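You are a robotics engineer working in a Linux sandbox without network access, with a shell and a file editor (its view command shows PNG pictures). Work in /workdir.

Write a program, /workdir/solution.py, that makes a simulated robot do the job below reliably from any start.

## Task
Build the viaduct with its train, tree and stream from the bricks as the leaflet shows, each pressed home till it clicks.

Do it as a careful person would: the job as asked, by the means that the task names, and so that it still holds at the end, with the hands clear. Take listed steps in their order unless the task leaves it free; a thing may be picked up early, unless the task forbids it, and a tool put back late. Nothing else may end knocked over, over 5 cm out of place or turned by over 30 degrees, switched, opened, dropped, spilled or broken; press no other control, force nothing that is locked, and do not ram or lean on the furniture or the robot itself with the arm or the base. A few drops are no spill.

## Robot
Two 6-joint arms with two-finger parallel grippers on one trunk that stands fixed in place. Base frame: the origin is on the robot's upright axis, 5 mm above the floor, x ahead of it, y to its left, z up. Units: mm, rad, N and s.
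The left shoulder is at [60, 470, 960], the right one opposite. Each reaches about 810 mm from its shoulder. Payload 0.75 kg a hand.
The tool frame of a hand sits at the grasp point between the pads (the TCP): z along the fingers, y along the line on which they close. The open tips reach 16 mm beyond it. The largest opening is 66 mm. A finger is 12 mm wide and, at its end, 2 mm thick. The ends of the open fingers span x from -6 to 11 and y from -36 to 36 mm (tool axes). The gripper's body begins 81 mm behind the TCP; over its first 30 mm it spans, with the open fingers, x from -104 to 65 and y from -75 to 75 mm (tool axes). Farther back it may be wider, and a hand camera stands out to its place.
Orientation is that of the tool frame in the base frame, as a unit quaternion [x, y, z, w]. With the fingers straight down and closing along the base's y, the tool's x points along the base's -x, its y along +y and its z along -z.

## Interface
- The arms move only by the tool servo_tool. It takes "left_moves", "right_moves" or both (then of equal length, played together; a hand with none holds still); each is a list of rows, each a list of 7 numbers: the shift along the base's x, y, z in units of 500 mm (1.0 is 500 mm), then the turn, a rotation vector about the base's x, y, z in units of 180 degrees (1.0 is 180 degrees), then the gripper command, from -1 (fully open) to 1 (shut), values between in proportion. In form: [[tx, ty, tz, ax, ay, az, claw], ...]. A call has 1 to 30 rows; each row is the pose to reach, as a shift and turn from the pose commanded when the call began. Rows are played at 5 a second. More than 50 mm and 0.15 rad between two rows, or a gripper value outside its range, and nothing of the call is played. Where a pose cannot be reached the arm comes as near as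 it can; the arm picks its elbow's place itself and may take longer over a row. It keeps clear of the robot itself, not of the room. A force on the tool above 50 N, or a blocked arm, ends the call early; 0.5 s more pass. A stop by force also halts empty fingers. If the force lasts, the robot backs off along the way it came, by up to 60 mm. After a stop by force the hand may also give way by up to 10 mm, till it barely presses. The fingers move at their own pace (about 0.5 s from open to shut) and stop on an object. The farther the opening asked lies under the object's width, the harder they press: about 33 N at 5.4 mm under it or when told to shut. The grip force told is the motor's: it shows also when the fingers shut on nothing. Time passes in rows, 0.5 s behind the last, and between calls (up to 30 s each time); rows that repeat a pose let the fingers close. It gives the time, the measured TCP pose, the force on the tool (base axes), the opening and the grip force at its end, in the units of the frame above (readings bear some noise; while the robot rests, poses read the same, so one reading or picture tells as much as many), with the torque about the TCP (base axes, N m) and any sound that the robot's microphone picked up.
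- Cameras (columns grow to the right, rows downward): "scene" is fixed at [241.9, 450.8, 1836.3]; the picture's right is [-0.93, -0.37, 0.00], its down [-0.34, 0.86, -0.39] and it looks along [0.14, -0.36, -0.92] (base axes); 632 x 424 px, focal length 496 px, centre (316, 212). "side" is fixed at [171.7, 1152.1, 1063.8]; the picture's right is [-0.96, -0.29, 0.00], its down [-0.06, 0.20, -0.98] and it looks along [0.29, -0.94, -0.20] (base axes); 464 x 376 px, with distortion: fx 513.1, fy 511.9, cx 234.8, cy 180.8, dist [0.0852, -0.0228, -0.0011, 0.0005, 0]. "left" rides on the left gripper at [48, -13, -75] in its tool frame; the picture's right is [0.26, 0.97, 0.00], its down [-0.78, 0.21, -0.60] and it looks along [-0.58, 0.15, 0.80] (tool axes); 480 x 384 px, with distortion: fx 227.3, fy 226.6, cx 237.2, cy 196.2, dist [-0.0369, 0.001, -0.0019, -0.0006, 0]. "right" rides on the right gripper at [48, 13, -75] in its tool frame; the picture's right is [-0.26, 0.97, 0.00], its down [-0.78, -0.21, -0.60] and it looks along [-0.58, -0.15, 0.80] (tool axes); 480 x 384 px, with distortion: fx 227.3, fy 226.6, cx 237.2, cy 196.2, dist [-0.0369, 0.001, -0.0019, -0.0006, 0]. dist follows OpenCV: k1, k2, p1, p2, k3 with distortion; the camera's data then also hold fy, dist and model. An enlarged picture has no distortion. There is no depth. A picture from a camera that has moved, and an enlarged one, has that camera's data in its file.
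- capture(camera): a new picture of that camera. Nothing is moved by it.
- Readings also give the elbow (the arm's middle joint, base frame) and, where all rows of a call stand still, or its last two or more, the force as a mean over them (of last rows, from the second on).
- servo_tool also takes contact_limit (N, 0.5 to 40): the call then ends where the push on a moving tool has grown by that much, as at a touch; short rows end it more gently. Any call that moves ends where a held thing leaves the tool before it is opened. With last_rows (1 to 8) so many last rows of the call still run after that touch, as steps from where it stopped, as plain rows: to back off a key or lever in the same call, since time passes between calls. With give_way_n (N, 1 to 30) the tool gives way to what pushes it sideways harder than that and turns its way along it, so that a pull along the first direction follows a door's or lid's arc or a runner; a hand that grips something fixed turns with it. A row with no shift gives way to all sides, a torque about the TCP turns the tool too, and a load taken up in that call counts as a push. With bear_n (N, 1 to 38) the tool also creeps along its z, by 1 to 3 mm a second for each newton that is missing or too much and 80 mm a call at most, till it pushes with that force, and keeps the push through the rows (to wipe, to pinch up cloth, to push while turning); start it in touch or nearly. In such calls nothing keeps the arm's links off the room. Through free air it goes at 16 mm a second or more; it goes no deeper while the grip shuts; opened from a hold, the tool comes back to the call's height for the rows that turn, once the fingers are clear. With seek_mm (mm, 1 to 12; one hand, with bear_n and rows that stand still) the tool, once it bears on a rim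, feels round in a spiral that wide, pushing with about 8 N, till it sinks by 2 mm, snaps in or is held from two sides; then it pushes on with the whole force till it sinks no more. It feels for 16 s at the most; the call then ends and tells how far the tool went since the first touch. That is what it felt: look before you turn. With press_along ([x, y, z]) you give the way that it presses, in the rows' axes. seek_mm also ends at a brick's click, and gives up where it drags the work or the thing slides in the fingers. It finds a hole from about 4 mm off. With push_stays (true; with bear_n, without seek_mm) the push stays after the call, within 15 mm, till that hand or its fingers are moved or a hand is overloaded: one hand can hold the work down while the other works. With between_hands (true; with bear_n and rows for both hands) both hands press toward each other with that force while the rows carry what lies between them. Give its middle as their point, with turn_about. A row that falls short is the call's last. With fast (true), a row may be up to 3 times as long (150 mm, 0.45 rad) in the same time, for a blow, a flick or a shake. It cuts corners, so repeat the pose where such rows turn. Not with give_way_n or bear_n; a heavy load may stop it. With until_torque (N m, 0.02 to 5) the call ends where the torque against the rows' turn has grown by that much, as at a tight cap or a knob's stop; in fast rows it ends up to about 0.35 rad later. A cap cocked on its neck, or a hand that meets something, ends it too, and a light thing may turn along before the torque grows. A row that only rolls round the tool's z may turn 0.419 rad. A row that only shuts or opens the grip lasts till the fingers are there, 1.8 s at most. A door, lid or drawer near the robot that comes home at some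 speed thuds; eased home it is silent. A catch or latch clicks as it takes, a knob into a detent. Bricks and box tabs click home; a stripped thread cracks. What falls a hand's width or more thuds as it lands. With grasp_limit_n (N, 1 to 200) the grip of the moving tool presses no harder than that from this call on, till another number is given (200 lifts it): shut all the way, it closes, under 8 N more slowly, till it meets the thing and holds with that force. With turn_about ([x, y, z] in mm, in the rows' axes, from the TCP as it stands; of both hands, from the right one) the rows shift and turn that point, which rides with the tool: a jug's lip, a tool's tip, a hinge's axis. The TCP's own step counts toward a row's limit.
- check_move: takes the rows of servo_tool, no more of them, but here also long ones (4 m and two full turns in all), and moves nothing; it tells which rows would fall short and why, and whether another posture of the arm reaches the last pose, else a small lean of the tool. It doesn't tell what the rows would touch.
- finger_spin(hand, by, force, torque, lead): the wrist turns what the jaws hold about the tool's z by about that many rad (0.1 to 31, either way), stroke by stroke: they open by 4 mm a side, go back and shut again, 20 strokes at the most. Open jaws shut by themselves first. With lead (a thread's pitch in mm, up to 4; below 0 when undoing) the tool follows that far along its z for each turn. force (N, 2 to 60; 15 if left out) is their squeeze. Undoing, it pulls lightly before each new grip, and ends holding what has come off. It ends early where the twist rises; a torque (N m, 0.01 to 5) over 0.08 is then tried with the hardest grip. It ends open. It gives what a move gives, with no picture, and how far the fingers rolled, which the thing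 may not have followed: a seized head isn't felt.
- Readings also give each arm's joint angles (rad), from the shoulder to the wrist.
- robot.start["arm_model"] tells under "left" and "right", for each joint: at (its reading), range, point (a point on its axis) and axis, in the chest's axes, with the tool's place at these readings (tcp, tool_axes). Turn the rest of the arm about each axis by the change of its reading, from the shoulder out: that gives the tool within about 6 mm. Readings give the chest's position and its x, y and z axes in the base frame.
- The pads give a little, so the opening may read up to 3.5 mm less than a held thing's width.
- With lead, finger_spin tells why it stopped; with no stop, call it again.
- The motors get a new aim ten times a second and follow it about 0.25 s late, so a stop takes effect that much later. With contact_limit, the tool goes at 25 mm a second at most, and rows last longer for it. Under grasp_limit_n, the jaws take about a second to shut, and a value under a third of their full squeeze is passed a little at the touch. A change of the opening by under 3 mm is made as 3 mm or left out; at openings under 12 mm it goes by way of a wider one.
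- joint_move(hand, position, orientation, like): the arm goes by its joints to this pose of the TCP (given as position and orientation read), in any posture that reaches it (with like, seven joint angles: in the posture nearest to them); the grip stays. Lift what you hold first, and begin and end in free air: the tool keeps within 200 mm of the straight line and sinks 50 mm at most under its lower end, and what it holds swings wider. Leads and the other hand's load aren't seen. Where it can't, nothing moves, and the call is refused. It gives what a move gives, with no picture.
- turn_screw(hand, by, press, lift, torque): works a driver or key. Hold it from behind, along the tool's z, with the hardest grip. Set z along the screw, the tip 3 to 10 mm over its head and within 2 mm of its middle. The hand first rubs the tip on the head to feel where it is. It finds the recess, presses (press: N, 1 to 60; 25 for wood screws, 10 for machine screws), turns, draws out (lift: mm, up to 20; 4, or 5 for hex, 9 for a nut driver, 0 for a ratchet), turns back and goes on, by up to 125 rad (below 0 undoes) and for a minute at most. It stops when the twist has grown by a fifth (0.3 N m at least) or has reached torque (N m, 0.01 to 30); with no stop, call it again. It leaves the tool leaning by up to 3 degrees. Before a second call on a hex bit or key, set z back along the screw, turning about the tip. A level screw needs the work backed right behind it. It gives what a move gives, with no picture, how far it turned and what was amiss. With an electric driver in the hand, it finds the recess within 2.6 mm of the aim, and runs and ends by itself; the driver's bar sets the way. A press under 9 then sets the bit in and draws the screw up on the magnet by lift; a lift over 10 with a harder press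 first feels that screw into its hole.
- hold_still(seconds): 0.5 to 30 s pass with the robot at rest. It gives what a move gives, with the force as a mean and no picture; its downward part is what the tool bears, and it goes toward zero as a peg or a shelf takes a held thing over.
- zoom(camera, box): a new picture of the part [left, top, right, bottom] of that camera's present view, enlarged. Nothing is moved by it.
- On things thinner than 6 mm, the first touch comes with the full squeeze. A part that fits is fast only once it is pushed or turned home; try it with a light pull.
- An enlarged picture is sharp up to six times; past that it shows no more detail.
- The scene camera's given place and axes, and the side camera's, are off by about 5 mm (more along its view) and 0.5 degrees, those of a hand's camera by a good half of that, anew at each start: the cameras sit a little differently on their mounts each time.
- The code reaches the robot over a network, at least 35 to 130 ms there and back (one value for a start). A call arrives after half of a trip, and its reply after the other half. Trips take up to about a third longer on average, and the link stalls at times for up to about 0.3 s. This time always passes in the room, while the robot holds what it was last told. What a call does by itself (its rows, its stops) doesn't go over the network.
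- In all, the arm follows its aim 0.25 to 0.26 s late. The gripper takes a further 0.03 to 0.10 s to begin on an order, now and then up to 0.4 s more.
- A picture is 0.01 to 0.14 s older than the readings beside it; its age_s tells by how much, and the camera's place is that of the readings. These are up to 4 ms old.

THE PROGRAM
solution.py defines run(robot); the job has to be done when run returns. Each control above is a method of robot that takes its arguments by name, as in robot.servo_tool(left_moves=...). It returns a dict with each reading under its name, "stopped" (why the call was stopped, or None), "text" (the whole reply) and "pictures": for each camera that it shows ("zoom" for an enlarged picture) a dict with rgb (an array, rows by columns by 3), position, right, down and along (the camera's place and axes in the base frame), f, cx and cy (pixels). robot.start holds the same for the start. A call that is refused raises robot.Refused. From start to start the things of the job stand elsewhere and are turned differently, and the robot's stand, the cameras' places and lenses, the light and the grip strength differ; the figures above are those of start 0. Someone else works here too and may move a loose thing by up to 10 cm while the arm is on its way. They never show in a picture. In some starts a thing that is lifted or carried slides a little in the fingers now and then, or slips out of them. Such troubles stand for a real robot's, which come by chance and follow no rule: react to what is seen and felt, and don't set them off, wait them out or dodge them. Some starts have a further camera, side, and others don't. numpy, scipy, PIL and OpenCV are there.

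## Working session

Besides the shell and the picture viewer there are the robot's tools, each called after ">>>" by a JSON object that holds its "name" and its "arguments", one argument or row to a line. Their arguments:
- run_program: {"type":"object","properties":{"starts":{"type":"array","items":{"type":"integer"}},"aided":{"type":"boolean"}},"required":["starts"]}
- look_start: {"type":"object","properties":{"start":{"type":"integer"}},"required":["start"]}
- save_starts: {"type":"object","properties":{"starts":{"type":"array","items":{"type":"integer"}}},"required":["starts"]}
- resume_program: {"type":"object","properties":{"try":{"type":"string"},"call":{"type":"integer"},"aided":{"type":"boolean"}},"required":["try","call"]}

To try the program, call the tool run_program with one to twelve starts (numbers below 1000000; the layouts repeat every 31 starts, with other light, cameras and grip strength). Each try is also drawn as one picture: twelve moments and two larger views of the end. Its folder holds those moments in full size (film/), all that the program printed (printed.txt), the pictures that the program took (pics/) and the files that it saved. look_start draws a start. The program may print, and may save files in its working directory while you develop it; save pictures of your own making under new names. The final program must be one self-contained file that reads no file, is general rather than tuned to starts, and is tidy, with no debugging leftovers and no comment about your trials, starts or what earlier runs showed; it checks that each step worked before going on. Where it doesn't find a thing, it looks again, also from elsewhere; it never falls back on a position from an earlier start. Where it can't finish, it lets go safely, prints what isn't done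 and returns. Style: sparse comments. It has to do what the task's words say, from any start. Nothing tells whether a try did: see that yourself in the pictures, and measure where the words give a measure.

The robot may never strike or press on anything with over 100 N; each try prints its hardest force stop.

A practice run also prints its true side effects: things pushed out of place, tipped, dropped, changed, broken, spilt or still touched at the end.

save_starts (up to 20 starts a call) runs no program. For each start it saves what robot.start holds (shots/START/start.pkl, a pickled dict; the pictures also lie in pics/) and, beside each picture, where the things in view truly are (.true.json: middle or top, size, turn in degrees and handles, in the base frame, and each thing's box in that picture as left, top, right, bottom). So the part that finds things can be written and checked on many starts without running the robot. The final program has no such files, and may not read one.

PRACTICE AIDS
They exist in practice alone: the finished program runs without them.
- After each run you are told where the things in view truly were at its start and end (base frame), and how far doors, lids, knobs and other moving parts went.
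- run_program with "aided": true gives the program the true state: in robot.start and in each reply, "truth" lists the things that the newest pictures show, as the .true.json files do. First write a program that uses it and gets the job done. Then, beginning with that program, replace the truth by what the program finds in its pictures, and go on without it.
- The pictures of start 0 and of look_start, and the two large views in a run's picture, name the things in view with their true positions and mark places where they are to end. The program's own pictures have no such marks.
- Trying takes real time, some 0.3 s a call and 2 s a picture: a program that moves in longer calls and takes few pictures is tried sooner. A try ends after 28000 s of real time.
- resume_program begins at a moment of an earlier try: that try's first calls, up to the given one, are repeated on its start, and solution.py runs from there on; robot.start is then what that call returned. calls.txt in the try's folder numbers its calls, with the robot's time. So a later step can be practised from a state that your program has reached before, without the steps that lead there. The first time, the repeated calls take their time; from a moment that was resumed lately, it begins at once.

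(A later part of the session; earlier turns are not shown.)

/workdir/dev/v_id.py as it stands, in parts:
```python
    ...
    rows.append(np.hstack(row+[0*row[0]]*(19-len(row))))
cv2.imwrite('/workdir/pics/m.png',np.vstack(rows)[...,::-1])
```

>>> {"name": "run_program", "arguments": {
  "starts": [135,136,137,138,139,140,141,142,143,144,145,146]
}}

```text
start 135: the program ran to its end; ended at 777 s after 582 calls; force stops 0; side effects: none; picture: runs/033_start135/film.png
truly, at the start (base frame, mm): green base plate middle [370.0, 108.0, 745.0], turned 89.0 degrees; beige two-by-two brick middle [312.0, 293.0, 751.0], turned 180.0 degrees; beige two-by-two brick middle [288.0, -175.0, 751.0], turned -86.0 degrees; beige two-by-two brick middle [375.0, -119.0, 751.0], turned -150.0 degrees; grey two-by-two brick middle [586.0, 63.0, 751.0], turned 41.0 degrees; grey two-by-two brick middle [372.0, -69.0, 751.0], turned 177.0 degrees; grey two-by-two brick middle [575.0, 139.0, 751.0], turned -152.0 degrees; beige two-by-six arch brick middle [502.0, -186.0, 751.0], turned -82.0 degrees; beige two-by-six arch brick middle [314.0, -83.0, 751.0], turned -93.0 degrees; dark grey two-by-four building plate middle [460.0, 387.0, 745.0], turned 90.0 degrees; dark grey two-by-four building plate middle [350.0, 359.0, 745.0], turned -56.0 degrees; dark grey two-by-four building plate middle [451.0, 289.0, 745.0], turned -159.0 degrees; black two-by-four brick middle [567.0, -49.0, 751.0], turned -76.0 degrees; yellow two-by-three brick middle [537.0, 420.0, 751.0], turned 123.0 degrees; red two-by-two brick middle [584.0, -134.0, 751.0], turned -133.0 degrees; red two-by-two sloped brick middle [570.0, 304.0, 751.0], turned 22.0 degrees
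truly, at the end (base frame, mm): green base plate middle [341.0, 128.0, 745.0], turned 90.0 degrees; beige two-by-two brick middle [357.0, 224.0, 758.0], turned -180.0 degrees; beige two-by-two brick middle [358.0, 32.0, 758.0], turned 90.0 degrees; beige two-by-two brick middle [357.0, 128.0, 758.0], turned -90.0 degrees; grey two-by-two brick middle [358.0, 32.0, 777.0], turned 90.0 degrees; grey two-by-two brick middle [357.0, 128.0, 777.0], turned -180.0 degrees; grey two-by-two brick middle [357.0, 224.0, 777.0], turned -180.0 degrees; beige two-by-six arch brick middle [357.0, 80.0, 796.0], turned -90.0 degrees; beige two-by-six arch brick middle [357.0, 176.0, 796.0], turned -90.0 degrees; dark grey two-by-four building plate middle [357.0, 192.0, 809.0], turned -90.0 degrees; dark grey two-by-four building plate middle [357.0, 64.0, 809.0], turned 90.0 degrees; dark grey two-by-four building plate middle [357.0, 128.0, 809.0], turned 90.0 degrees; black two-by-four brick middle [357.0, 112.0, 822.0], turned 90.0 degrees; yellow two-by-three brick middle [357.0, 184.0, 822.0], turned -90.0 degrees; red two-by-two brick middle [357.0, 128.0, 841.0], turned -180.0 degrees; red two-by-two sloped brick middle [357.0, 96.0, 841.0], turned -90.0 degrees
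While setting the beige brick in place: no studs where the beige brick should be. Looking again.

start 136: the program ran to its end; ended at 680 s after 533 calls; force stops 0; side effects: none; picture: runs/033_start136/film.png
truly, at the start (base frame, mm): green base plate middle [412.0, 110.0, 739.0], turned 78.0 degrees; beige two-by-two brick middle [515.0, 265.0, 745.0], turned 95.0 degrees; beige two-by-two brick middle [581.0, -166.0, 745.0], turned 64.0 degrees; beige two-by-two brick middle [363.0, -130.0, 745.0], turned -120.0 degrees; grey two-by-two brick middle [498.0, 96.0, 745.0], turned 142.0 degrees; grey two-by-two brick middle [398.0, -75.0, 745.0], turned 122.0 degrees; grey two-by-two brick middle [620.0, 42.0, 745.0], turned -68.0 degrees; beige two-by-six arch brick middle [454.0, -187.0, 745.0], turned 147.0 degrees; beige two-by-six arch brick middle [322.0, -67.0, 745.0], turned -104.0 degrees; dark grey two-by-four building plate middle [404.0, 309.0, 739.0], turned -138.0 degrees; dark grey two-by-four building plate middle [619.0, 335.0, 739.0], turned 177.0 degrees; dark grey two-by-four building plate middle [604.0, 279.0, 739.0], turned 176.0 degrees; black two-by-four brick middle [596.0, -47.0, 745.0], turned -169.0 degrees; yellow two-by-three brick middle [511.0, 332.0, 745.0], turned -138.0 degrees; red two-by-two brick middle [549.0, -251.0, 745.0], turned 136.0 degrees; red two-by-two sloped brick middle [687.0, 322.0, 745.0], turned 116.0 degrees
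truly, at the end (base frame, mm): green base plate middle [410.0, 113.0, 739.0], turned 80.0 degrees; beige two-by-two brick middle [443.0, 205.0, 752.0], turned 80.0 degrees; beige two-by-two brick middle [426.0, 110.0, 752.0], turned 170.0 degrees; beige two-by-two brick middle [409.0, 16.0, 752.0], turned -10.0 degrees; grey two-by-two brick middle [443.0, 205.0, 771.0], turned -100.0 degrees; grey two-by-two brick middle [426.0, 110.0, 771.0], turned 170.0 degrees; grey two-by-two brick middle [409.0, 16.0, 771.0], turned -10.0 degrees; beige two-by-six arch brick middle [417.0, 63.0, 790.0], turned -100.0 degrees; beige two-by-six arch brick middle [434.0, 158.0, 790.0], turned -100.0 degrees; dark grey two-by-four building plate middle [437.0, 173.0, 803.0], turned 80.0 degrees; dark grey two-by-four building plate middle [426.0, 110.0, 803.0], turned -100.0 degrees; dark grey two-by-four building plate middle [414.0, 47.0, 803.0], turned 80.0 degrees; black two-by-four brick middle [423.0, 95.0, 816.0], turned -100.0 degrees; yellow two-by-three brick middle [436.0, 165.0, 816.0], turned -100.0 degrees; red two-by-two brick middle [426.0, 110.0, 835.0], turned 170.0 degrees; red two-by-two sloped brick middle [420.0, 79.0, 835.0], turned -100.0 degrees

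start 137: the program ran to its end; ended at 895 s after 636 calls; force stops 0; side effects: none; picture: runs/033_start137/film.png
truly, at the start (base frame, mm): green base plate middle [394.0, 6.0, 756.0], turned -173.0 degrees; beige two-by-two brick middle [471.0, 220.0, 762.0], turned 88.0 degrees; beige two-by-two brick middle [300.0, -258.0, 762.0], turned 27.0 degrees; beige two-by-two brick middle [472.0, -237.0, 762.0], turned 132.0 degrees; grey two-by-two brick middle [550.0, -17.0, 762.0], turned 7.0 degrees; grey two-by-two brick middle [393.0, -130.0, 762.0], turned 115.0 degrees; grey two-by-two brick middle [474.0, 137.0, 762.0], turned 20.0 degrees; beige two-by-six arch brick middle [374.0, -234.0, 762.0], turned -93.0 degrees; beige two-by-six arch brick middle [316.0, -167.0, 762.0], turned -95.0 degrees; dark grey two-by-four building plate middle [422.0, 298.0, 756.0], turned 153.0 degrees; dark grey two-by-four building plate middle [609.0, 164.0, 756.0], turned -61.0 degrees; dark grey two-by-four building plate middle [619.0, 319.0, 756.0], turned 47.0 degrees; black two-by-four brick middle [562.0, -296.0, 762.0], turned 130.0 degrees; yellow two-by-three brick middle [336.0, 281.0, 762.0], turned 46.0 degrees; red two-by-two brick middle [488.0, -178.0, 762.0], turned -120.0 degrees; red two-by-two sloped brick middle [399.0, 234.0, 762.0], turned -64.0 degrees
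truly, at the end (base frame, mm): green base plate middle [403.0, 35.0, 756.0], turned -172.0 degrees; beige two-by-two brick middle [305.0, 38.0, 768.0], turned 8.0 degrees; beige two-by-two brick middle [400.0, 51.0, 768.0], turned 8.0 degrees; beige two-by-two brick middle [496.0, 64.0, 768.0], turned 8.0 degrees; grey two-by-two brick middle [495.0, 64.0, 788.0], turned 98.0 degrees; grey two-by-two brick middle [400.0, 51.0, 788.0], turned 98.0 degrees; grey two-by-two brick middle [305.0, 38.0, 788.0], turned 8.0 degrees; beige two-by-six arch brick middle [353.0, 44.0, 807.0], turned -172.0 degrees; beige two-by-six arch brick middle [448.0, 57.0, 807.0], turned 8.0 degrees; dark grey two-by-four building plate middle [337.0, 42.0, 820.0], turned -172.0 degrees; dark grey two-by-four building plate middle [464.0, 59.0, 820.0], turned 8.0 degrees; dark grey two-by-four building plate middle [400.0, 51.0, 820.0], turned 8.0 degrees; black two-by-four brick middle [416.0, 53.0, 832.0], turned 8.0 degrees; yellow two-by-three brick middle [345.0, 43.0, 833.0], turned 8.0 degrees; red two-by-two brick middle [400.0, 51.0, 852.0], turned 8.0 degrees; red two-by-two sloped brick middle [432.0, 55.0, 852.0], turned 8.0 degrees

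start 138: the program ran to its end; ended at 760 s after 580 calls; force stops 0; side effects: none; picture: runs/033_start138/film.png
truly, at the start (base frame, mm): green base plate middle [455.0, 150.0, 746.0], turned -99.0 degrees; beige two-by-two brick middle [606.0, 415.0, 753.0], turned 0.0 degrees; beige two-by-two brick middle [299.0, -171.0, 753.0], turned -61.0 degrees; beige two-by-two brick middle [443.0, -5.0, 753.0], turned -110.0 degrees; grey two-by-two brick middle [546.0, 150.0, 753.0], turned -156.0 degrees; grey two-by-two brick middle [524.0, -206.0, 753.0], turned 123.0 degrees; grey two-by-two brick middle [592.0, 10.0, 753.0], turned 30.0 degrees; beige two-by-six arch brick middle [406.0, -194.0, 753.0], turned -12.0 degrees; beige two-by-six arch brick middle [344.0, 150.0, 753.0], turned 74.0 degrees; dark grey two-by-four building plate middle [533.0, 418.0, 746.0], turned 60.0 degrees; dark grey two-by-four building plate middle [472.0, 395.0, 746.0], turned -101.0 degrees; dark grey two-by-four building plate middle [378.0, 293.0, 746.0], turned -12.0 degrees; black two-by-four brick middle [336.0, -94.0, 753.0], turned 116.0 degrees; yellow two-by-three brick middle [413.0, 411.0, 753.0], turned -95.0 degrees; red two-by-two brick middle [583.0, -231.0, 753.0], turned -50.0 degrees; red two-by-two sloped brick middle [572.0, 306.0, 753.0], turned 33.0 degrees
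truly, at the end (base frame, mm): green base plate middle [443.0, 157.0, 746.0], turned -100.0 degrees; beige two-by-two brick middle [459.0, 154.0, 759.0], turned -10.0 degrees; beige two-by-two brick middle [442.0, 59.0, 759.0], turned -100.0 degrees; beige two-by-two brick middle [476.0, 248.0, 759.0], turned 170.0 degrees; grey two-by-two brick middle [476.0, 248.0, 778.0], turned 80.0 degrees; grey two-by-two brick middle [459.0, 154.0, 778.0], turned 80.0 degrees; grey two-by-two brick middle [442.0, 59.0, 778.0], turned -10.0 degrees; beige two-by-six arch brick middle [450.0, 107.0, 797.0], turned 80.0 degrees; beige two-by-six arch brick middle [467.0, 201.0, 797.0], turned -100.0 degrees; dark grey two-by-four building plate middle [459.0, 154.0, 810.0], turned 80.0 degrees; dark grey two-by-four building plate middle [448.0, 91.0, 810.0], turned -100.0 degrees; dark grey two-by-four building plate middle [470.0, 217.0, 810.0], turned -100.0 degrees; black two-by-four brick middle [456.0, 138.0, 823.0], turned 80.0 degrees; yellow two-by-three brick middle [469.0, 209.0, 823.0], turned 80.0 degrees; red two-by-two brick middle [459.0, 154.0, 842.0], turned 170.0 degrees; red two-by-two sloped brick middle [453.0, 122.0, 842.0], turned -100.0 degrees
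While setting the beige brick in place: no studs where the beige brick should be. Looking again.

start 139: the program ran to its end; ended at 775 s after 567 calls; force stops 0; side effects: none; picture: runs/033_start139/film.png
truly, at the start (base frame, mm): green base plate middle [382.0, 186.0, 738.0], turned -180.0 degrees; beige two-by-two brick middle [408.0, 271.0, 745.0], turned -177.0 degrees; beige two-by-two brick middle [452.0, -134.0, 745.0], turned 91.0 degrees; beige two-by-two brick middle [549.0, 37.0, 745.0], turned -47.0 degrees; grey two-by-two brick middle [463.0, 55.0, 745.0], turned -46.0 degrees; grey two-by-two brick middle [525.0, -168.0, 745.0], turned 106.0 degrees; grey two-by-two brick middle [569.0, 225.0, 745.0], turned -87.0 degrees; beige two-by-six arch brick middle [594.0, -57.0, 745.0], turned 81.0 degrees; beige two-by-six arch brick middle [338.0, 37.0, 745.0], turned -15.0 degrees; dark grey two-by-four building plate middle [484.0, 367.0, 738.0], turned 5.0 degrees; dark grey two-by-four building plate middle [296.0, 472.0, 738.0], turned -1.0 degrees; dark grey two-by-four building plate middle [567.0, 398.0, 738.0], turned 94.0 degrees; black two-by-four brick middle [383.0, -155.0, 745.0], turned -155.0 degrees; yellow two-by-three brick middle [535.0, 466.0, 745.0], turned -161.0 degrees; red two-by-two brick middle [348.0, -81.0, 745.0], turned 166.0 degrees; red two-by-two sloped brick middle [267.0, 348.0, 745.0], turned 63.0 degrees
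truly, at the end (base frame, mm): green base plate middle [368.0, 195.0, 738.0], turned 180.0 degrees; beige two-by-two brick middle [272.0, 211.0, 751.0], turned 90.0 degrees; beige two-by-two brick middle [464.0, 210.0, 751.0], turned 180.0 degrees; beige two-by-two brick middle [369.0, 211.0, 751.0], turned 180.0 degrees; grey two-by-two brick middle [369.0, 210.0, 770.0], turned 180.0 degrees; grey two-by-two brick middle [464.0, 210.0, 770.0], turned 180.0 degrees; grey two-by-two brick middle [272.0, 211.0, 770.0], turned -90.0 degrees; beige two-by-six arch brick middle [416.0, 210.0, 790.0], turned 0.0 degrees; beige two-by-six arch brick middle [320.0, 211.0, 790.0], turned 180.0 degrees; dark grey two-by-four building plate middle [304.0, 211.0, 802.0], turned 0.0 degrees; dark grey two-by-four building plate middle [368.0, 210.0, 802.0], turned 0.0 degrees; dark grey two-by-four building plate middle [432.0, 210.0, 802.0], turned 180.0 degrees; black two-by-four brick middle [384.0, 210.0, 815.0], turned 0.0 degrees; yellow two-by-three brick middle [312.0, 211.0, 815.0], turned 0.0 degrees; red two-by-two brick middle [368.0, 210.0, 834.0], turned 180.0 degrees; red two-by-two sloped brick middle [400.0, 210.0, 834.0], turned 0.0 degrees
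While setting the arch in place: no studs where the arch should be. Looking again.

start 140: the program ran to its end; ended at 760 s after 572 calls; force stops 0; side effects: none; picture: runs/033_start140/film.png
truly, at the start (base frame, mm): green base plate middle [389.0, 130.0, 753.0], turned 88.0 degrees; beige two-by-two brick middle [626.0, 413.0, 760.0], turned -95.0 degrees; beige two-by-two brick middle [485.0, -80.0, 760.0], turned -32.0 degrees; beige two-by-two brick middle [440.0, 292.0, 760.0], turned -99.0 degrees; grey two-by-two brick middle [467.0, 36.0, 760.0], turned 66.0 degrees; grey two-by-two brick middle [449.0, -195.0, 760.0], turned 166.0 degrees; grey two-by-two brick middle [607.0, 266.0, 760.0], turned 138.0 degrees; beige two-by-six arch brick middle [389.0, -126.0, 760.0], turned -92.0 degrees; beige two-by-six arch brick middle [304.0, -122.0, 760.0], turned 86.0 degrees; dark grey two-by-four building plate middle [484.0, 408.0, 753.0], turned 89.0 degrees; dark grey two-by-four building plate middle [362.0, 293.0, 753.0], turned -129.0 degrees; dark grey two-by-four building plate middle [533.0, 294.0, 753.0], turned 178.0 degrees; black two-by-four brick middle [605.0, -178.0, 760.0], turned -150.0 degrees; yellow two-by-three brick middle [349.0, 384.0, 760.0], turned -144.0 degrees; red two-by-two brick middle [519.0, -13.0, 760.0], turned -155.0 degrees; red two-by-two sloped brick middle [546.0, 419.0, 760.0], turned 91.0 degrees
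truly, at the end (base frame, mm): green base plate middle [375.0, 139.0, 753.0], turned 90.0 degrees; beige two-by-two brick middle [391.0, 139.0, 766.0], turned 90.0 degrees; beige two-by-two brick middle [391.0, 43.0, 766.0], turned 0.0 degrees; beige two-by-two brick middle [392.0, 235.0, 766.0], turned -90.0 degrees; grey two-by-two brick middle [391.0, 139.0, 785.0], turned 90.0 degrees; grey two-by-two brick middle [391.0, 43.0, 785.0], turned 180.0 degrees; grey two-by-two brick middle [392.0, 235.0, 785.0], turned 90.0 degrees; beige two-by-six arch brick middle [391.0, 91.0, 804.0], turned -90.0 degrees; beige two-by-six arch brick middle [391.0, 187.0, 804.0], turned 90.0 degrees; dark grey two-by-four building plate middle [391.0, 139.0, 817.0], turned 90.0 degrees; dark grey two-by-four building plate middle [391.0, 75.0, 817.0], turned -90.0 degrees; dark grey two-by-four building plate middle [391.0, 203.0, 817.0], turned 90.0 degrees; black two-by-four brick middle [391.0, 123.0, 830.0], turned -90.0 degrees; yellow two-by-three brick middle [391.0, 195.0, 830.0], turned 90.0 degrees; red two-by-two brick middle [391.0, 139.0, 849.0], turned 180.0 degrees; red two-by-two sloped brick middle [391.0, 107.0, 849.0], turned -90.0 degrees

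start 141: the program ran to its end; ended at 822 s after 622 calls; force stops 0; side effects: none; picture: runs/033_start141/film.png
truly, at the start (base frame, mm): green base plate middle [412.0, 153.0, 753.0], turned 94.0 degrees; beige two-by-two brick middle [534.0, 435.0, 759.0], turned -15.0 degrees; beige two-by-two brick middle [440.0, -8.0, 759.0], turned -98.0 degrees; beige two-by-two brick middle [370.0, -133.0, 759.0], turned 11.0 degrees; grey two-by-two brick middle [648.0, 117.0, 759.0], turned -77.0 degrees; grey two-by-two brick middle [514.0, -154.0, 759.0], turned -167.0 degrees; grey two-by-two brick middle [643.0, 194.0, 759.0], turned -18.0 degrees; beige two-by-six arch brick middle [625.0, -1.0, 759.0], turned -73.0 degrees; beige two-by-six arch brick middle [374.0, -42.0, 759.0], turned -88.0 degrees; dark grey two-by-four building plate middle [476.0, 440.0, 753.0], turned 95.0 degrees; dark grey two-by-four building plate middle [413.0, 435.0, 753.0], turned -90.0 degrees; dark grey two-by-four building plate middle [586.0, 368.0, 753.0], turned 18.0 degrees; black two-by-four brick middle [516.0, -83.0, 759.0], turned -134.0 degrees; yellow two-by-three brick middle [354.0, 318.0, 759.0], turned -101.0 degrees; red two-by-two brick middle [430.0, -82.0, 759.0], turned -53.0 degrees; red two-by-two sloped brick middle [409.0, 349.0, 759.0], turned 144.0 degrees
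truly, at the end (base frame, mm): green base plate middle [393.0, 172.0, 753.0], turned 95.0 degrees; beige two-by-two brick middle [400.0, 269.0, 766.0], turned 95.0 degrees; beige two-by-two brick middle [409.0, 173.0, 766.0], turned -175.0 degrees; beige two-by-two brick middle [417.0, 78.0, 766.0], turned 5.0 degrees; grey two-by-two brick middle [417.0, 78.0, 785.0], turned -85.0 degrees; grey two-by-two brick middle [409.0, 173.0, 785.0], turned -175.0 degrees; grey two-by-two brick middle [400.0, 269.0, 785.0], turned -85.0 degrees; beige two-by-six arch brick middle [413.0, 125.0, 804.0], turned 95.0 degrees; beige two-by-six arch brick middle [405.0, 221.0, 804.0], turned -85.0 degrees; dark grey two-by-four building plate middle [403.0, 237.0, 817.0], turned -85.0 degrees; dark grey two-by-four building plate middle [409.0, 173.0, 817.0], turned -85.0 degrees; dark grey two-by-four building plate middle [414.0, 109.0, 817.0], turned 95.0 degrees; black two-by-four brick middle [410.0, 157.0, 830.0], turned 95.0 degrees; yellow two-by-three brick middle [404.0, 229.0, 830.0], turned 95.0 degrees; red two-by-two brick middle [409.0, 173.0, 849.0], turned -85.0 degrees; red two-by-two sloped brick middle [412.0, 141.0, 849.0], turned -85.0 degrees
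While setting the arch in place: the arm fell short. Looking again.
While pressing the deck plate home: no studs where the base plate should be. Looking again.
While pressing the deck plate home: it is not on its studs. Looking again.

start 142: the program ran to its end; ended at 616 s after 460 calls; force stops 0; side effects: none; picture: runs/033_start142/film.png
truly, at the start (base frame, mm): green base plate middle [336.0, 59.0, 757.0], turned 91.0 degrees; beige two-by-two brick middle [441.0, 138.0, 764.0], turned 174.0 degrees; beige two-by-two brick middle [267.0, -245.0, 764.0], turned 52.0 degrees; beige two-by-two brick middle [573.0, -137.0, 764.0], turned 102.0 degrees; grey two-by-two brick middle [537.0, -16.0, 764.0], turned 30.0 degrees; grey two-by-two brick middle [407.0, -176.0, 764.0], turned -110.0 degrees; grey two-by-two brick middle [590.0, 54.0, 764.0], turned 1.0 degrees; beige two-by-six arch brick middle [342.0, -184.0, 764.0], turned -95.0 degrees; beige two-by-six arch brick middle [286.0, -116.0, 764.0], turned -97.0 degrees; dark grey two-by-four building plate middle [479.0, 319.0, 757.0], turned 124.0 degrees; dark grey two-by-four building plate middle [388.0, 385.0, 757.0], turned -92.0 degrees; dark grey two-by-four building plate middle [579.0, 235.0, 757.0], turned -68.0 degrees; black two-by-four brick middle [469.0, -142.0, 764.0], turned 87.0 degrees; yellow two-by-three brick middle [338.0, 325.0, 764.0], turned -4.0 degrees; red two-by-two brick middle [518.0, -218.0, 764.0], turned 121.0 degrees; red two-by-two sloped brick middle [563.0, 345.0, 764.0], turned -42.0 degrees
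truly, at the end (base frame, mm): green base plate middle [337.0, 52.0, 757.0], turned 92.0 degrees; beige two-by-two brick middle [350.0, 148.0, 770.0], turned 92.0 degrees; beige two-by-two brick middle [353.0, 53.0, 770.0], turned -88.0 degrees; beige two-by-two brick middle [356.0, -43.0, 770.0], turned -178.0 degrees; grey two-by-two brick middle [350.0, 148.0, 789.0], turned 92.0 degrees; grey two-by-two brick middle [353.0, 53.0, 789.0], turned 2.0 degrees; grey two-by-two brick middle [356.0, -43.0, 789.0], turned -88.0 degrees; beige two-by-six arch brick middle [354.0, 5.0, 808.0], turned 92.0 degrees; beige two-by-six arch brick middle [351.0, 100.0, 808.0], turned -88.0 degrees; dark grey two-by-four building plate middle [351.0, 116.0, 821.0], turned -88.0 degrees; dark grey two-by-four building plate middle [353.0, 53.0, 821.0], turned 92.0 degrees; dark grey two-by-four building plate middle [355.0, -11.0, 821.0], turned -88.0 degrees; black two-by-four brick middle [353.0, 37.0, 834.0], turned 92.0 degrees; yellow two-by-three brick middle [351.0, 109.0, 834.0], turned -88.0 degrees; red two-by-two brick middle [353.0, 53.0, 853.0], turned -178.0 degrees; red two-by-two sloped brick middle [354.0, 21.0, 853.0], turned -88.0 degrees

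start 143: the program ran to its end; ended at 688 s after 542 calls; force stops 0; side effects: none; picture: runs/033_start143/film.png
truly, at the start (base frame, mm): green base plate middle [359.0, 62.0, 749.0], turned 95.0 degrees; beige two-by-two brick middle [432.0, 225.0, 755.0], turned -108.0 degrees; beige two-by-two brick middle [392.0, -225.0, 755.0], turned -32.0 degrees; beige two-by-two brick middle [504.0, -52.0, 755.0], turned 98.0 degrees; grey two-by-two brick middle [498.0, 10.0, 755.0], turned -86.0 degrees; grey two-by-two brick middle [327.0, -252.0, 755.0], turned -157.0 degrees; grey two-by-two brick middle [564.0, 57.0, 755.0], turned 171.0 degrees; beige two-by-six arch brick middle [592.0, -85.0, 755.0], turned 72.0 degrees; beige two-by-six arch brick middle [322.0, -133.0, 755.0], turned -87.0 degrees; dark grey two-by-four building plate middle [412.0, 301.0, 749.0], turned -82.0 degrees; dark grey two-by-four building plate middle [468.0, 377.0, 749.0], turned -14.0 degrees; dark grey two-by-four building plate middle [564.0, 291.0, 749.0], turned -128.0 degrees; black two-by-four brick middle [508.0, -129.0, 755.0], turned 96.0 degrees; yellow two-by-three brick middle [291.0, 269.0, 755.0], turned 144.0 degrees; red two-by-two brick middle [612.0, -184.0, 755.0], turned -1.0 degrees; red two-by-two sloped brick middle [563.0, 368.0, 755.0], turned 85.0 degrees
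truly, at the end (base frame, mm): green base plate middle [355.0, 57.0, 749.0], turned 95.0 degrees; beige two-by-two brick middle [363.0, 154.0, 761.0], turned 5.0 degrees; beige two-by-two brick middle [371.0, 59.0, 761.0], turned 95.0 degrees; beige two-by-two brick middle [378.0, -37.0, 761.0], turned 95.0 degrees; grey two-by-two brick middle [363.0, 154.0, 781.0], turned 5.0 degrees; grey two-by-two brick middle [378.0, -37.0, 781.0], turned 95.0 degrees; grey two-by-two brick middle [371.0, 59.0, 781.0], turned 95.0 degrees; beige two-by-six arch brick middle [375.0, 11.0, 800.0], turned 95.0 degrees; beige two-by-six arch brick middle [367.0, 107.0, 800.0], turned -85.0 degrees; dark grey two-by-four building plate middle [371.0, 59.0, 813.0], turned 95.0 degrees; dark grey two-by-four building plate middle [365.0, 122.0, 813.0], turned -85.0 degrees; dark grey two-by-four building plate middle [376.0, -5.0, 813.0], turned 95.0 degrees; black two-by-four brick middle [372.0, 43.0, 826.0], turned 95.0 degrees; yellow two-by-three brick middle [366.0, 115.0, 826.0], turned 95.0 degrees; red two-by-two brick middle [371.0, 59.0, 845.0], turned 94.0 degrees; red two-by-two sloped brick middle [373.0, 27.0, 845.0], turned -86.0 degrees

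start 144: the program ran to its end; ended at 669 s after 522 calls; force stops 0; side effects: none; picture: runs/033_start144/film.png
truly, at the start (base frame, mm): green base plate middle [370.0, 60.0, 741.0], turned 95.0 degrees; beige two-by-two brick middle [568.0, 281.0, 747.0], turned 21.0 degrees; beige two-by-two brick middle [465.0, -177.0, 747.0], turned 91.0 degrees; beige two-by-two brick middle [460.0, -117.0, 747.0], turned 28.0 degrees; grey two-by-two brick middle [460.0, 143.0, 747.0], turned -21.0 degrees; grey two-by-two brick middle [531.0, -52.0, 747.0], turned 107.0 degrees; grey two-by-two brick middle [577.0, 106.0, 747.0], turned 96.0 degrees; beige two-by-six arch brick middle [404.0, -194.0, 747.0], turned -84.0 degrees; beige two-by-six arch brick middle [336.0, -137.0, 747.0], turned -86.0 degrees; dark grey two-by-four building plate middle [566.0, 396.0, 741.0], turned 171.0 degrees; dark grey two-by-four building plate middle [410.0, 345.0, 741.0], turned 160.0 degrees; dark grey two-by-four building plate middle [488.0, 363.0, 741.0], turned 101.0 degrees; black two-by-four brick middle [585.0, -124.0, 747.0], turned -6.0 degrees; yellow two-by-three brick middle [486.0, 266.0, 747.0], turned -93.0 degrees; red two-by-two brick middle [486.0, -241.0, 747.0], turned -45.0 degrees; red two-by-two sloped brick middle [348.0, 207.0, 747.0], turned -69.0 degrees
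truly, at the end (base frame, mm): green base plate middle [358.0, 68.0, 741.0], turned 97.0 degrees; beige two-by-two brick middle [362.0, 165.0, 754.0], turned -83.0 degrees; beige two-by-two brick middle [386.0, -25.0, 754.0], turned -173.0 degrees; beige two-by-two brick middle [374.0, 70.0, 754.0], turned -173.0 degrees; grey two-by-two brick middle [362.0, 165.0, 773.0], turned 7.0 degrees; grey two-by-two brick middle [386.0, -25.0, 773.0], turned 97.0 degrees; grey two-by-two brick middle [374.0, 70.0, 773.0], turned 7.0 degrees; beige two-by-six arch brick middle [380.0, 23.0, 792.0], turned -83.0 degrees; beige two-by-six arch brick middle [368.0, 118.0, 792.0], turned -83.0 degrees; dark grey two-by-four building plate middle [382.0, 7.0, 805.0], turned 97.0 degrees; dark grey two-by-four building plate middle [366.0, 134.0, 805.0], turned 97.0 degrees; dark grey two-by-four building plate middle [374.0, 70.0, 805.0], turned -83.0 degrees; black two-by-four brick middle [376.0, 54.0, 818.0], turned 97.0 degrees; yellow two-by-three brick middle [367.0, 126.0, 818.0], turned -83.0 degrees; red two-by-two brick middle [374.0, 70.0, 837.0], turned 97.0 degrees; red two-by-two sloped brick middle [378.0, 38.0, 837.0], turned -83.0 degrees
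While setting the deck plate in place: no studs where the deck plate should be. Looking again.

start 145: the program ran to its end; ended at 727 s after 565 calls; force stops 0; side effects: none; picture: runs/033_start145/film.png
truly, at the start (base frame, mm): green base plate middle [371.0, 99.0, 745.0], turned 77.0 degrees; beige two-by-two brick middle [635.0, 361.0, 751.0], turned -56.0 degrees; beige two-by-two brick middle [478.0, -91.0, 751.0], turned 112.0 degrees; beige two-by-two brick middle [402.0, -93.0, 751.0], turned -127.0 degrees; grey two-by-two brick middle [488.0, 7.0, 751.0], turned -104.0 degrees; grey two-by-two brick middle [476.0, -157.0, 751.0], turned 165.0 degrees; grey two-by-two brick middle [603.0, 83.0, 751.0], turned 40.0 degrees; beige two-by-six arch brick middle [322.0, -152.0, 751.0], turned -103.0 degrees; beige two-by-six arch brick middle [276.0, -77.0, 751.0], turned -105.0 degrees; dark grey two-by-four building plate middle [633.0, 302.0, 745.0], turned 168.0 degrees; dark grey two-by-four building plate middle [528.0, 362.0, 745.0], turned 110.0 degrees; dark grey two-by-four building plate middle [630.0, 237.0, 745.0], turned 168.0 degrees; black two-by-four brick middle [527.0, -225.0, 751.0], turned -53.0 degrees; yellow two-by-three brick middle [374.0, 358.0, 751.0], turned -117.0 degrees; red two-by-two brick middle [354.0, -226.0, 751.0], turned -20.0 degrees; red two-by-two sloped brick middle [431.0, 278.0, 751.0], turned 83.0 degrees
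truly, at the end (base frame, mm): green base plate middle [365.0, 101.0, 745.0], turned 78.0 degrees; beige two-by-two brick middle [400.0, 191.0, 757.0], turned -102.0 degrees; beige two-by-two brick middle [361.0, 3.0, 757.0], turned 78.0 degrees; beige two-by-two brick middle [381.0, 97.0, 757.0], turned 168.0 degrees; grey two-by-two brick middle [400.0, 191.0, 777.0], turned 168.0 degrees; grey two-by-two brick middle [361.0, 3.0, 777.0], turned 168.0 degrees; grey two-by-two brick middle [381.0, 97.0, 777.0], turned -12.0 degrees; beige two-by-six arch brick middle [371.0, 50.0, 796.0], turned 78.0 degrees; beige two-by-six arch brick middle [390.0, 144.0, 796.0], turned -102.0 degrees; dark grey two-by-four building plate middle [380.0, 97.0, 809.0], turned 78.0 degrees; dark grey two-by-four building plate middle [393.0, 160.0, 809.0], turned -102.0 degrees; dark grey two-by-four building plate middle [367.0, 35.0, 809.0], turned 78.0 degrees; black two-by-four brick middle [377.0, 82.0, 821.0], turned 78.0 degrees; yellow two-by-three brick middle [392.0, 152.0, 822.0], turned 78.0 degrees; red two-by-two brick middle [380.0, 97.0, 841.0], turned -102.0 degrees; red two-by-two sloped brick middle [374.0, 66.0, 841.0], turned -102.0 degrees

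start 146: the program ran to its end; ended at 764 s after 611 calls; force stops 0; side effects: none; picture: runs/033_start146/film.png
truly, at the start (base frame, mm): green base plate middle [348.0, 182.0, 750.0], turned 98.0 degrees; beige two-by-two brick middle [507.0, 514.0, 756.0], turned 151.0 degrees; beige two-by-two brick middle [479.0, -101.0, 756.0], turned 12.0 degrees; beige two-by-two brick middle [586.0, 97.0, 756.0], turned 58.0 degrees; grey two-by-two brick middle [518.0, 134.0, 756.0], turned -77.0 degrees; grey two-by-two brick middle [397.0, -78.0, 756.0], turned -80.0 degrees; grey two-by-two brick middle [441.0, 248.0, 756.0], turned -175.0 degrees; beige two-by-six arch brick middle [336.0, -130.0, 756.0], turned -174.0 degrees; beige two-by-six arch brick middle [358.0, 23.0, 756.0], turned 26.0 degrees; dark grey two-by-four building plate middle [454.0, 427.0, 750.0], turned 63.0 degrees; dark grey two-by-four building plate middle [332.0, 464.0, 750.0], turned -86.0 degrees; dark grey two-by-four building plate middle [542.0, 390.0, 750.0], turned -175.0 degrees; black two-by-four brick middle [451.0, 58.0, 756.0], turned -87.0 degrees; yellow two-by-three brick middle [253.0, 462.0, 756.0], turned -160.0 degrees; red two-by-two brick middle [571.0, -80.0, 756.0], turned 104.0 degrees; red two-by-two sloped brick middle [383.0, 337.0, 756.0], turned 156.0 degrees
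truly, at the end (base frame, mm): green base plate middle [333.0, 200.0, 750.0], turned 97.0 degrees; beige two-by-two brick middle [329.0, 102.0, 763.0], turned 7.0 degrees; beige two-by-two brick middle [305.0, 293.0, 763.0], turned -83.0 degrees; beige two-by-two brick middle [317.0, 198.0, 763.0], turned -83.0 degrees; grey two-by-two brick middle [317.0, 198.0, 782.0], turned -83.0 degrees; grey two-by-two brick middle [305.0, 293.0, 782.0], turned 97.0 degrees; grey two-by-two brick middle [329.0, 102.0, 782.0], turned 7.0 degrees; beige two-by-six arch brick middle [311.0, 245.0, 801.0], turned -83.0 degrees; beige two-by-six arch brick middle [323.0, 150.0, 801.0], turned -83.0 degrees; dark grey two-by-four building plate middle [325.0, 134.0, 814.0], turned 97.0 degrees; dark grey two-by-four building plate middle [317.0, 198.0, 814.0], turned -83.0 degrees; dark grey two-by-four building plate middle [309.0, 261.0, 814.0], turned 97.0 degrees; black two-by-four brick middle [315.0, 214.0, 827.0], turned -83.0 degrees; yellow two-by-three brick middle [324.0, 142.0, 827.0], turned 97.0 degrees; red two-by-two brick middle [317.0, 198.0, 846.0], turned -83.0 degrees; red two-by-two sloped brick middle [313.0, 229.0, 846.0], turned 97.0 degrees
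While setting the red slope in place: the red slope is not where it was. Looking again.
```

```bash
cd /workdir; cat dev/ends.py; python3 dev/ends.py 033; python3 dev/tr.py $(cd runs; ls -d 033_*) | cut -c1-300; grep -l Traceback runs/033_*/trace.txt
```

```text
# ends.py PREFIX : net clicks and a montage of the end views
import sys,glob,re,cv2,numpy as np,os
for d in sorted(glob.glob('/workdir/runs/%s*'%sys.argv[1])):
    t=open(d+'/trace.txt').read() if os.path.exists(d+'/trace.txt') else ''; print(d[-3:],t.count('click')-t.count('pop'),end=' | ')
print(sorted(os.listdir(d+'/film')),cv2.imread(d+'/film.png').shape)
135 19 | 136 19 | 137 19 | 138 19 | 139 19 | 140 19 | 141 19 | 142 19 | 143 19 | 144 19 | 145 19 | 146 19 | ['00_0s.png', '01_37s.png', '02_66s.png', '03_99s.png', '04_134s.png', '05_191s.png', '06_244s.png', '07_343s.png', '08_425s.png', '09_567s.png', '10_668s.png', '11_764s.png'] (1000, 1280, 3)
--- 033_start135
 survey 19/19 |
#29 #31 T:no studs where the beige brick should be survey 19/19 | 4 4 4 4 4 4 5 5
#206 lift l deck plate c1.0 ln-0 o5 P24 o1 P30 o1 g2.9/0.0 P18 g1.7/0.1 P24 g0.6/0.0 !click P24 g0.1/0.1 |
#247 lift l deck plate c1.2 ln-0 o10 P24 o1 P30 o1 g2.9/0.1 P18 g1.9/0.1 P24 g0.6/0.1 !click P24 g0.3/0.0 |
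#298 lift l deck plate c1.5 ln-0 o4 P24 o1 P30 o1 g3.1/0.1 P18 g1.3/0.1 P24 g0.8/0.1 !click P24 g0.3/0.1 |
#336 lift l yellow c0.6 ln-0 o6 !click P22 !pop, click g0.1/0.1 |
#358 drag r black c3.8 ln25 | R
#374 lift l black c1.2 ln-0 o4 P24 o1 #392 T:the base plate is not where it was g2.5/0.0 P18 g1.2/0.1 P24 g0.1/0.1 !click P24 g-0.6/0.1 | R 4 5 R 5 12f
#534 lift l brown round c3.3 ln20 o4 !click P18 !pop g0.2/0.0 !click P18 g-0.0/0.0 | 4 END real=1277
--- 033_start136
 survey 19/19 | 14 R 8 9 4 4
#174 drag l grey c7.6 ln35 | 5 4 6 4pf 4pf 4 5pf 5 R 9 R 6 R 4 13f 4 6 END real=1083
--- 033_start137
 survey 19/19 |
#27 drag r base plate c2.6 ln5 survey 19/19 | 5 7 R 4pf 4 9pf R 5 5 5 4pf 4 5 4pf R 4p
#378 lift r red c6.2 ln-22 o10 P18 o2 P18 o1 g2.2/0.0 !click P18 g1.2/0.0 |
#421 lift l red slope c4.6 ln-12 o7 P18 o1 g4.2/0.0 !click P18 g3.7/0.0 P24 g3.6/0.0 P24 g3.8/0.0 P30 g3.6/0.0 P30 g3.6/0.0 | R 4 R 12f R 7 R 5pf END real=1404
--- 033_start138
 survey 19/19 |
#25 #27 T:no studs where the beige brick should be survey 19/19 | 9 5 5 4pf R 4pf R 4 4 R 6 4 4 5 14 7 R 4 6pf
#428 drag r white plate c5.0 ln30 | R 8 10f 10 R 8 END real=1176
--- 033_start139
 survey 19/19 | R R 7 4 R 5 4 4p
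#163 lift r grey c7.2 ln-0 !pop |
#174 lift l grey c0.8 ln-0 o4 !click P18 g0.3/0.0 P24 !click P24 | 4
#224 drag r arch c4.7 ln30 | R
#241 #244 T:no studs where the arch should be survey 12/12 | 5 5pf 4pf 8
#357 lift l yellow c0.5 ln-0 o4 P22 o3 P22 o1 g0.4/0.1 !click P18 g0.0/0.1 | R 4 8 5 4 11f 5 4pf END real=1236
--- 033_start140
 survey 19/19 | 4 4 8 7 4 6 4 5
#193 lift l deck plate c0.9 ln-0 o4 P24 o1 P30 o2 P24 o1 P30 o2 P24 o1 P30 o2 P24 o1 P30 o1 g2.8/0.1 P18 g1.7/0.1 P24 g0.5/0.1 !click P24 g-0.3/0.1 |
#250 lift l deck plate c2.1 ln-0 o4 P24 o1 P30 o1 g2.6/0.1 P18 g2.7/0.1 P24 g2.5/0.1 P24 g-0.2/0.1 !click P30 g-0.1/0.1 |
#294 lift l deck plate c3.6 ln20 o8 P24 o1 g2.3/0.2 P18 g2.2/0.2 !click P24 g0.1/0.1 | 6p R
#369 lift l black c1.2 ln-0 o4 P24 o1 g-0.3/0.1 P18 g-0.4/0.1 P24 g-0.4/0.1 !click P24 g-0.7/0.0 | R 4 6 R 4
#487 lift l blue plate c13.0 ln35 o11 g3.5/0.0 P18 g0.6/0.0 !click P24 g0.2/0.0 | 4 4 END real=1301
--- 033_start141
 survey 19/19 | 5pf 6 6 8 R 4
#154 drag l grey c5.2 ln30 | 6 6
#202 drag r arch c12.6 ln45 |
#210 lift l arch c13.2 ln42 #222 T:the arm fell short survey 12/12 | R 7 4pf 4
#312 lift l deck plate c1.5 ln-0 !thud stopped in row 13 (left hand): the held thing left the tool; the commanded pose is now the meas #318 T:stopped in row 13 (left hand): the held thing left #321 T:no studs where the base plate should be survey 8/8 g-5.5/0.0 TAKEBACK #340 T:it is not on its studs 
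#357 drag l deck plate c0.8 ln-0 | 8 7pf R
#429 lift l black c1.1 ln-0 o4 P24 o1 g0.0/0.1 P18 g-0.3/0.1 !click P24 g-0.2/0.1 | 4 5pf R 5
#534 lift l blue plate c5.1 ln20 o11 g3.6/0.0 P18 g2.3/0.1 !click P24 g0.2/0.1 | 7 4 END real=1354
--- 033_start142
 survey 19/19 | 5 4 4 10 4pf 13 7 5 4 4 7 4 6 5 6 5 11f 4 4 END real=1030
--- 033_start143
 survey 19/19 | 4 7pf
#79 lift r beige c2.7 ln-12 o5 !click P18 !pop g0.5/0.0 !click P18 g0.3/0.0 | 6pf 6 6 4 5 8 6 8 11 17 6pf 5pf 4 R 10f 4pf 7 END real=1180
--- 033_start144
 survey 19/19 | R 4
#56 lift r beige c5.3 ln-22 o7 !click, pop P18 o1 g0.7/0.0 !click P18 g0.4/0.0 | 4 6 4 4 4 6
#210 #213 T:no studs where the deck plate should be survey 11/11 | 5pf 7pf 5 6pf 5 5pf 8pf 6
#431 drag l blue plate c3.5 ln20 | 12f 5 5 END real=1081
--- 033_start145
 survey 19/19 | 4f 5pf 4
#100 lift l grey c3.0 ln-12 o5 P18 o5 P18 o1 g1.5/0.0 !click P18 g0.9/0.1 | 4pf 5pf 4 8 4 5
#272 lift l deck plate c4.6 ln10 o7 P24 o1 P30 o3 !click P24 g-0.1/0.1 | 8
#328 lift r black c6.0 ln-22 o7 P24 o1 g0.7/0.0 P18 g0.3/0.0 !click P24 g-0.5/0.0 |
#366 lift r red c6.9 ln28 o7 !click P18 !pop g0.2/0.1 !click P18 g0.1/0.1 | 9pf
#431 drag r white plate c3.1 ln20 | R 6 10f 10 8 END real=1227
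--- 033_start146
 -white fallen white [576. -21.] [ 0. 0. -1.] survey 19/19 | 9 5 R 6 15 11 4 6 R 5 9 5pf 4 10 4pf R 4pf
#428 #430 T:the red slope is not where it was -white survey 5/5 | 5pf R 7 10f 10 6pf END real=1306
```

View /workdir/runs/033_start141/film.png

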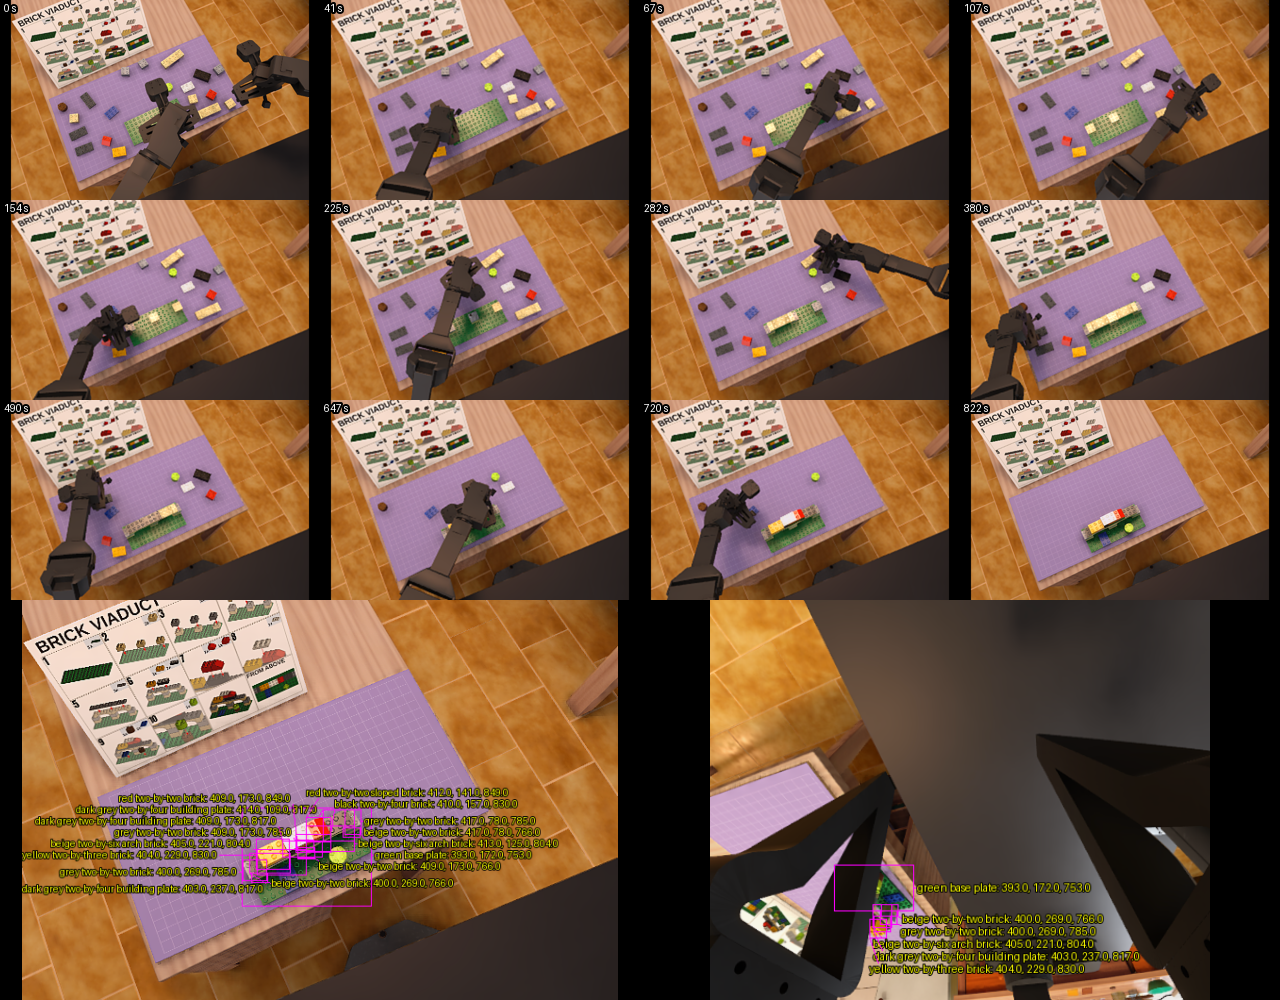

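```bash
cd /workdir && cat > dev/last.py <<'E'
# last.py PREFIX : crops of the last film frame round the base plate -> pics/m.png
import sys,glob,cv2,numpy as np
ims=[]
for d in sorted(glob.glob('/workdir/runs/%s*'%sys.argv[1])):
    im=cv2.imread(sorted(glob.glob(d+'/film/*.png'))[-1]); f=np.log(im.astype(np.float32)+15)
    g=cv2.GaussianBlur(np.float32(f[...,1]-f[...,::2].max(-1)>.06),(0,0),22); y,x=np.unravel_index(g.argmax(),g.shape)
    c=cv2.resize(cv2.getRectSubPix(im,(180,130),(float(x),float(y-8))),(360,260),interpolation=cv2.INTER_CUBIC)
    cv2.putText(c,d.split('start')[1],(4,20),0,.7,(0,255,255),2); ims.append(c)
ims+=[ims[0]*0]*(-len(ims)%4)
cv2.imwrite('/workdir/pics/m.png',np.vstack([np.hstack(ims[k:k+4]) for k in range(0,len(ims),4)]))
E
python3 dev/last.py 033
```

```text
(no output)
```

View /workdir/pics/m.png

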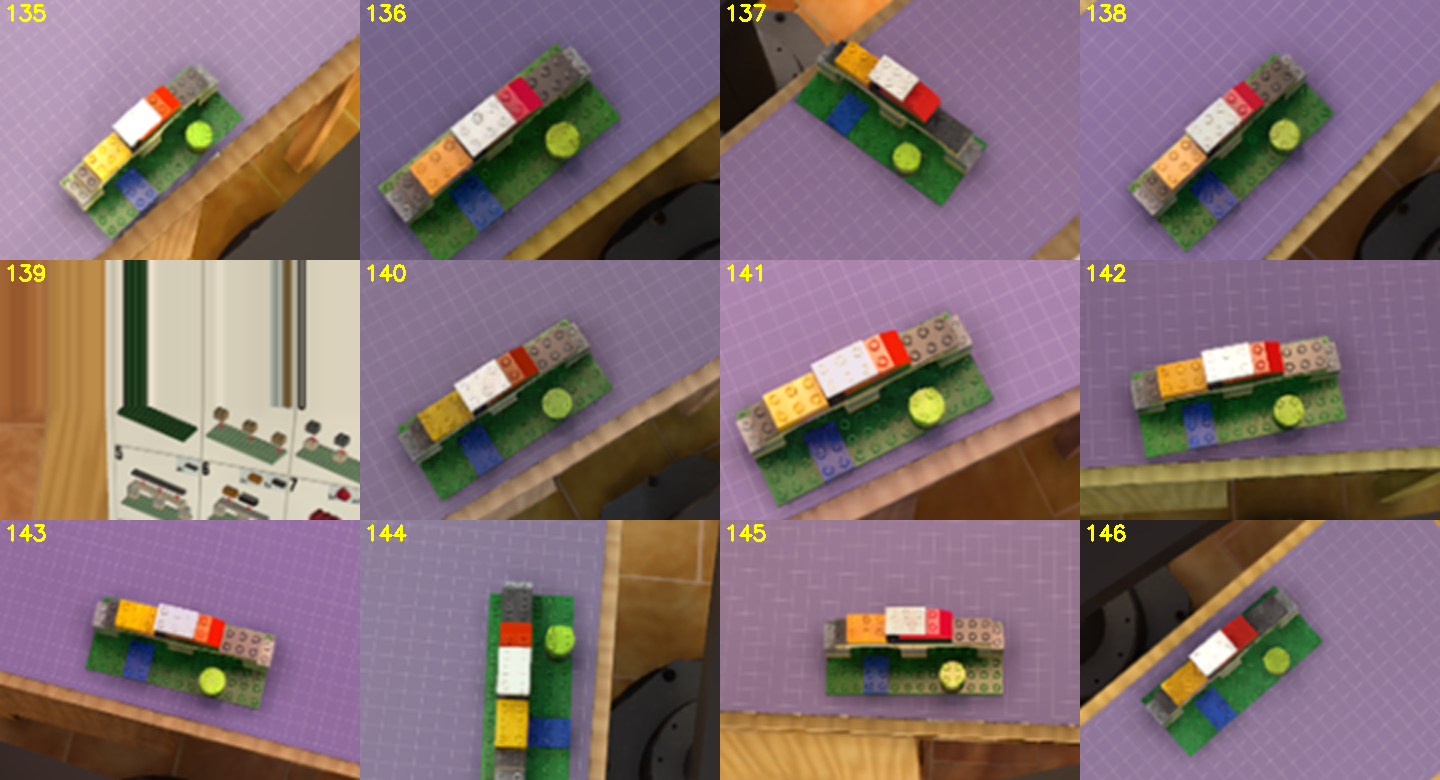

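```bash
cd /workdir && sed -i 's/(0,0),22)/(0,0),22,borderType=cv2.BORDER_CONSTANT)/' dev/last.py && cat > dev/t_leaf.py <<'E'
import glob,cv2,numpy as np
runs={}
for d in sorted(glob.glob('/workdir/runs/02[3-9]*')+glob.glob('/workdir/runs/03*')): runs.setdefault(int(d.split('start')[1])%31,[]).append(d)
S=cv2.SIFT_create(); big=lambda d: cv2.resize(cv2.imread(sorted(glob.glob(d+'/film/*.png'))[-1]),None,fx=3,fy=3,interpolation=cv2.INTER_CUBIC)
ref=big('/workdir/runs/033_start141'); k=ref.shape[1]/596
quad=np.float32([[3,35],[232,-52],[285,97],[98,176]])*k; H0=cv2.getPerspectiveTransform(quad,np.float32([[0,0],[800,0],[800,600],[0,600]]))
flat=cv2.warpPerspective(ref,H0,(800,600)); kr,dr=S.detectAndCompute(flat,None); out=[]
for n in range(31):
    best=(0,np.zeros((130,300,3),np.uint8))
    for d in runs.get(n,[])[-3:]:
        im=big(d); ki,di=S.detectAndCompute(im,None); m=[a for a,b in cv2.BFMatcher().knnMatch(dr,di,2) if a.distance<.8*b.distance]
        if len(m)<8: continue
        H,inl=cv2.findHomography(np.float32([ki[a.trainIdx].pt for a in m]),np.float32([kr[a.queryIdx].pt for a in m]),cv2.RANSAC,4)
        if H is not None and inl.sum()>best[0]: best=(inl.sum(),cv2.resize(cv2.warpPerspective(im,H,(800,600))[425:,395:],(300,130),interpolation=cv2.INTER_AREA))
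    c=best[1].copy(); cv2.putText(c,str(n),(3,18),0,.6,(0,0,255),2); out.append(c)
im=cv2.imread(sorted(glob.glob('/workdir/runs/033_start139/film/*.png'))[-1]); f=np.log(im.astype(np.float32)+15)
g=cv2.GaussianBlur(np.float32(f[...,1]-f[...,::2].max(-1)>.06),(0,0),22,borderType=cv2.BORDER_CONSTANT); g[:150]=0; y,x=np.unravel_index(g.argmax(),g.shape)
out.append(cv2.resize(np.rot90(cv2.getRectSubPix(im,(78,180),(float(x),float(y)))),(300,130),interpolation=cv2.INTER_CUBIC))
out+=[out[0]*0]*3; cv2.imwrite('/workdir/pics/m.png',np.vstack([np.hstack(out[k:k+5]) for k in range(0,35,5)]))
E
python3 dev/t_leaf.py
```

```text
(no output)
```

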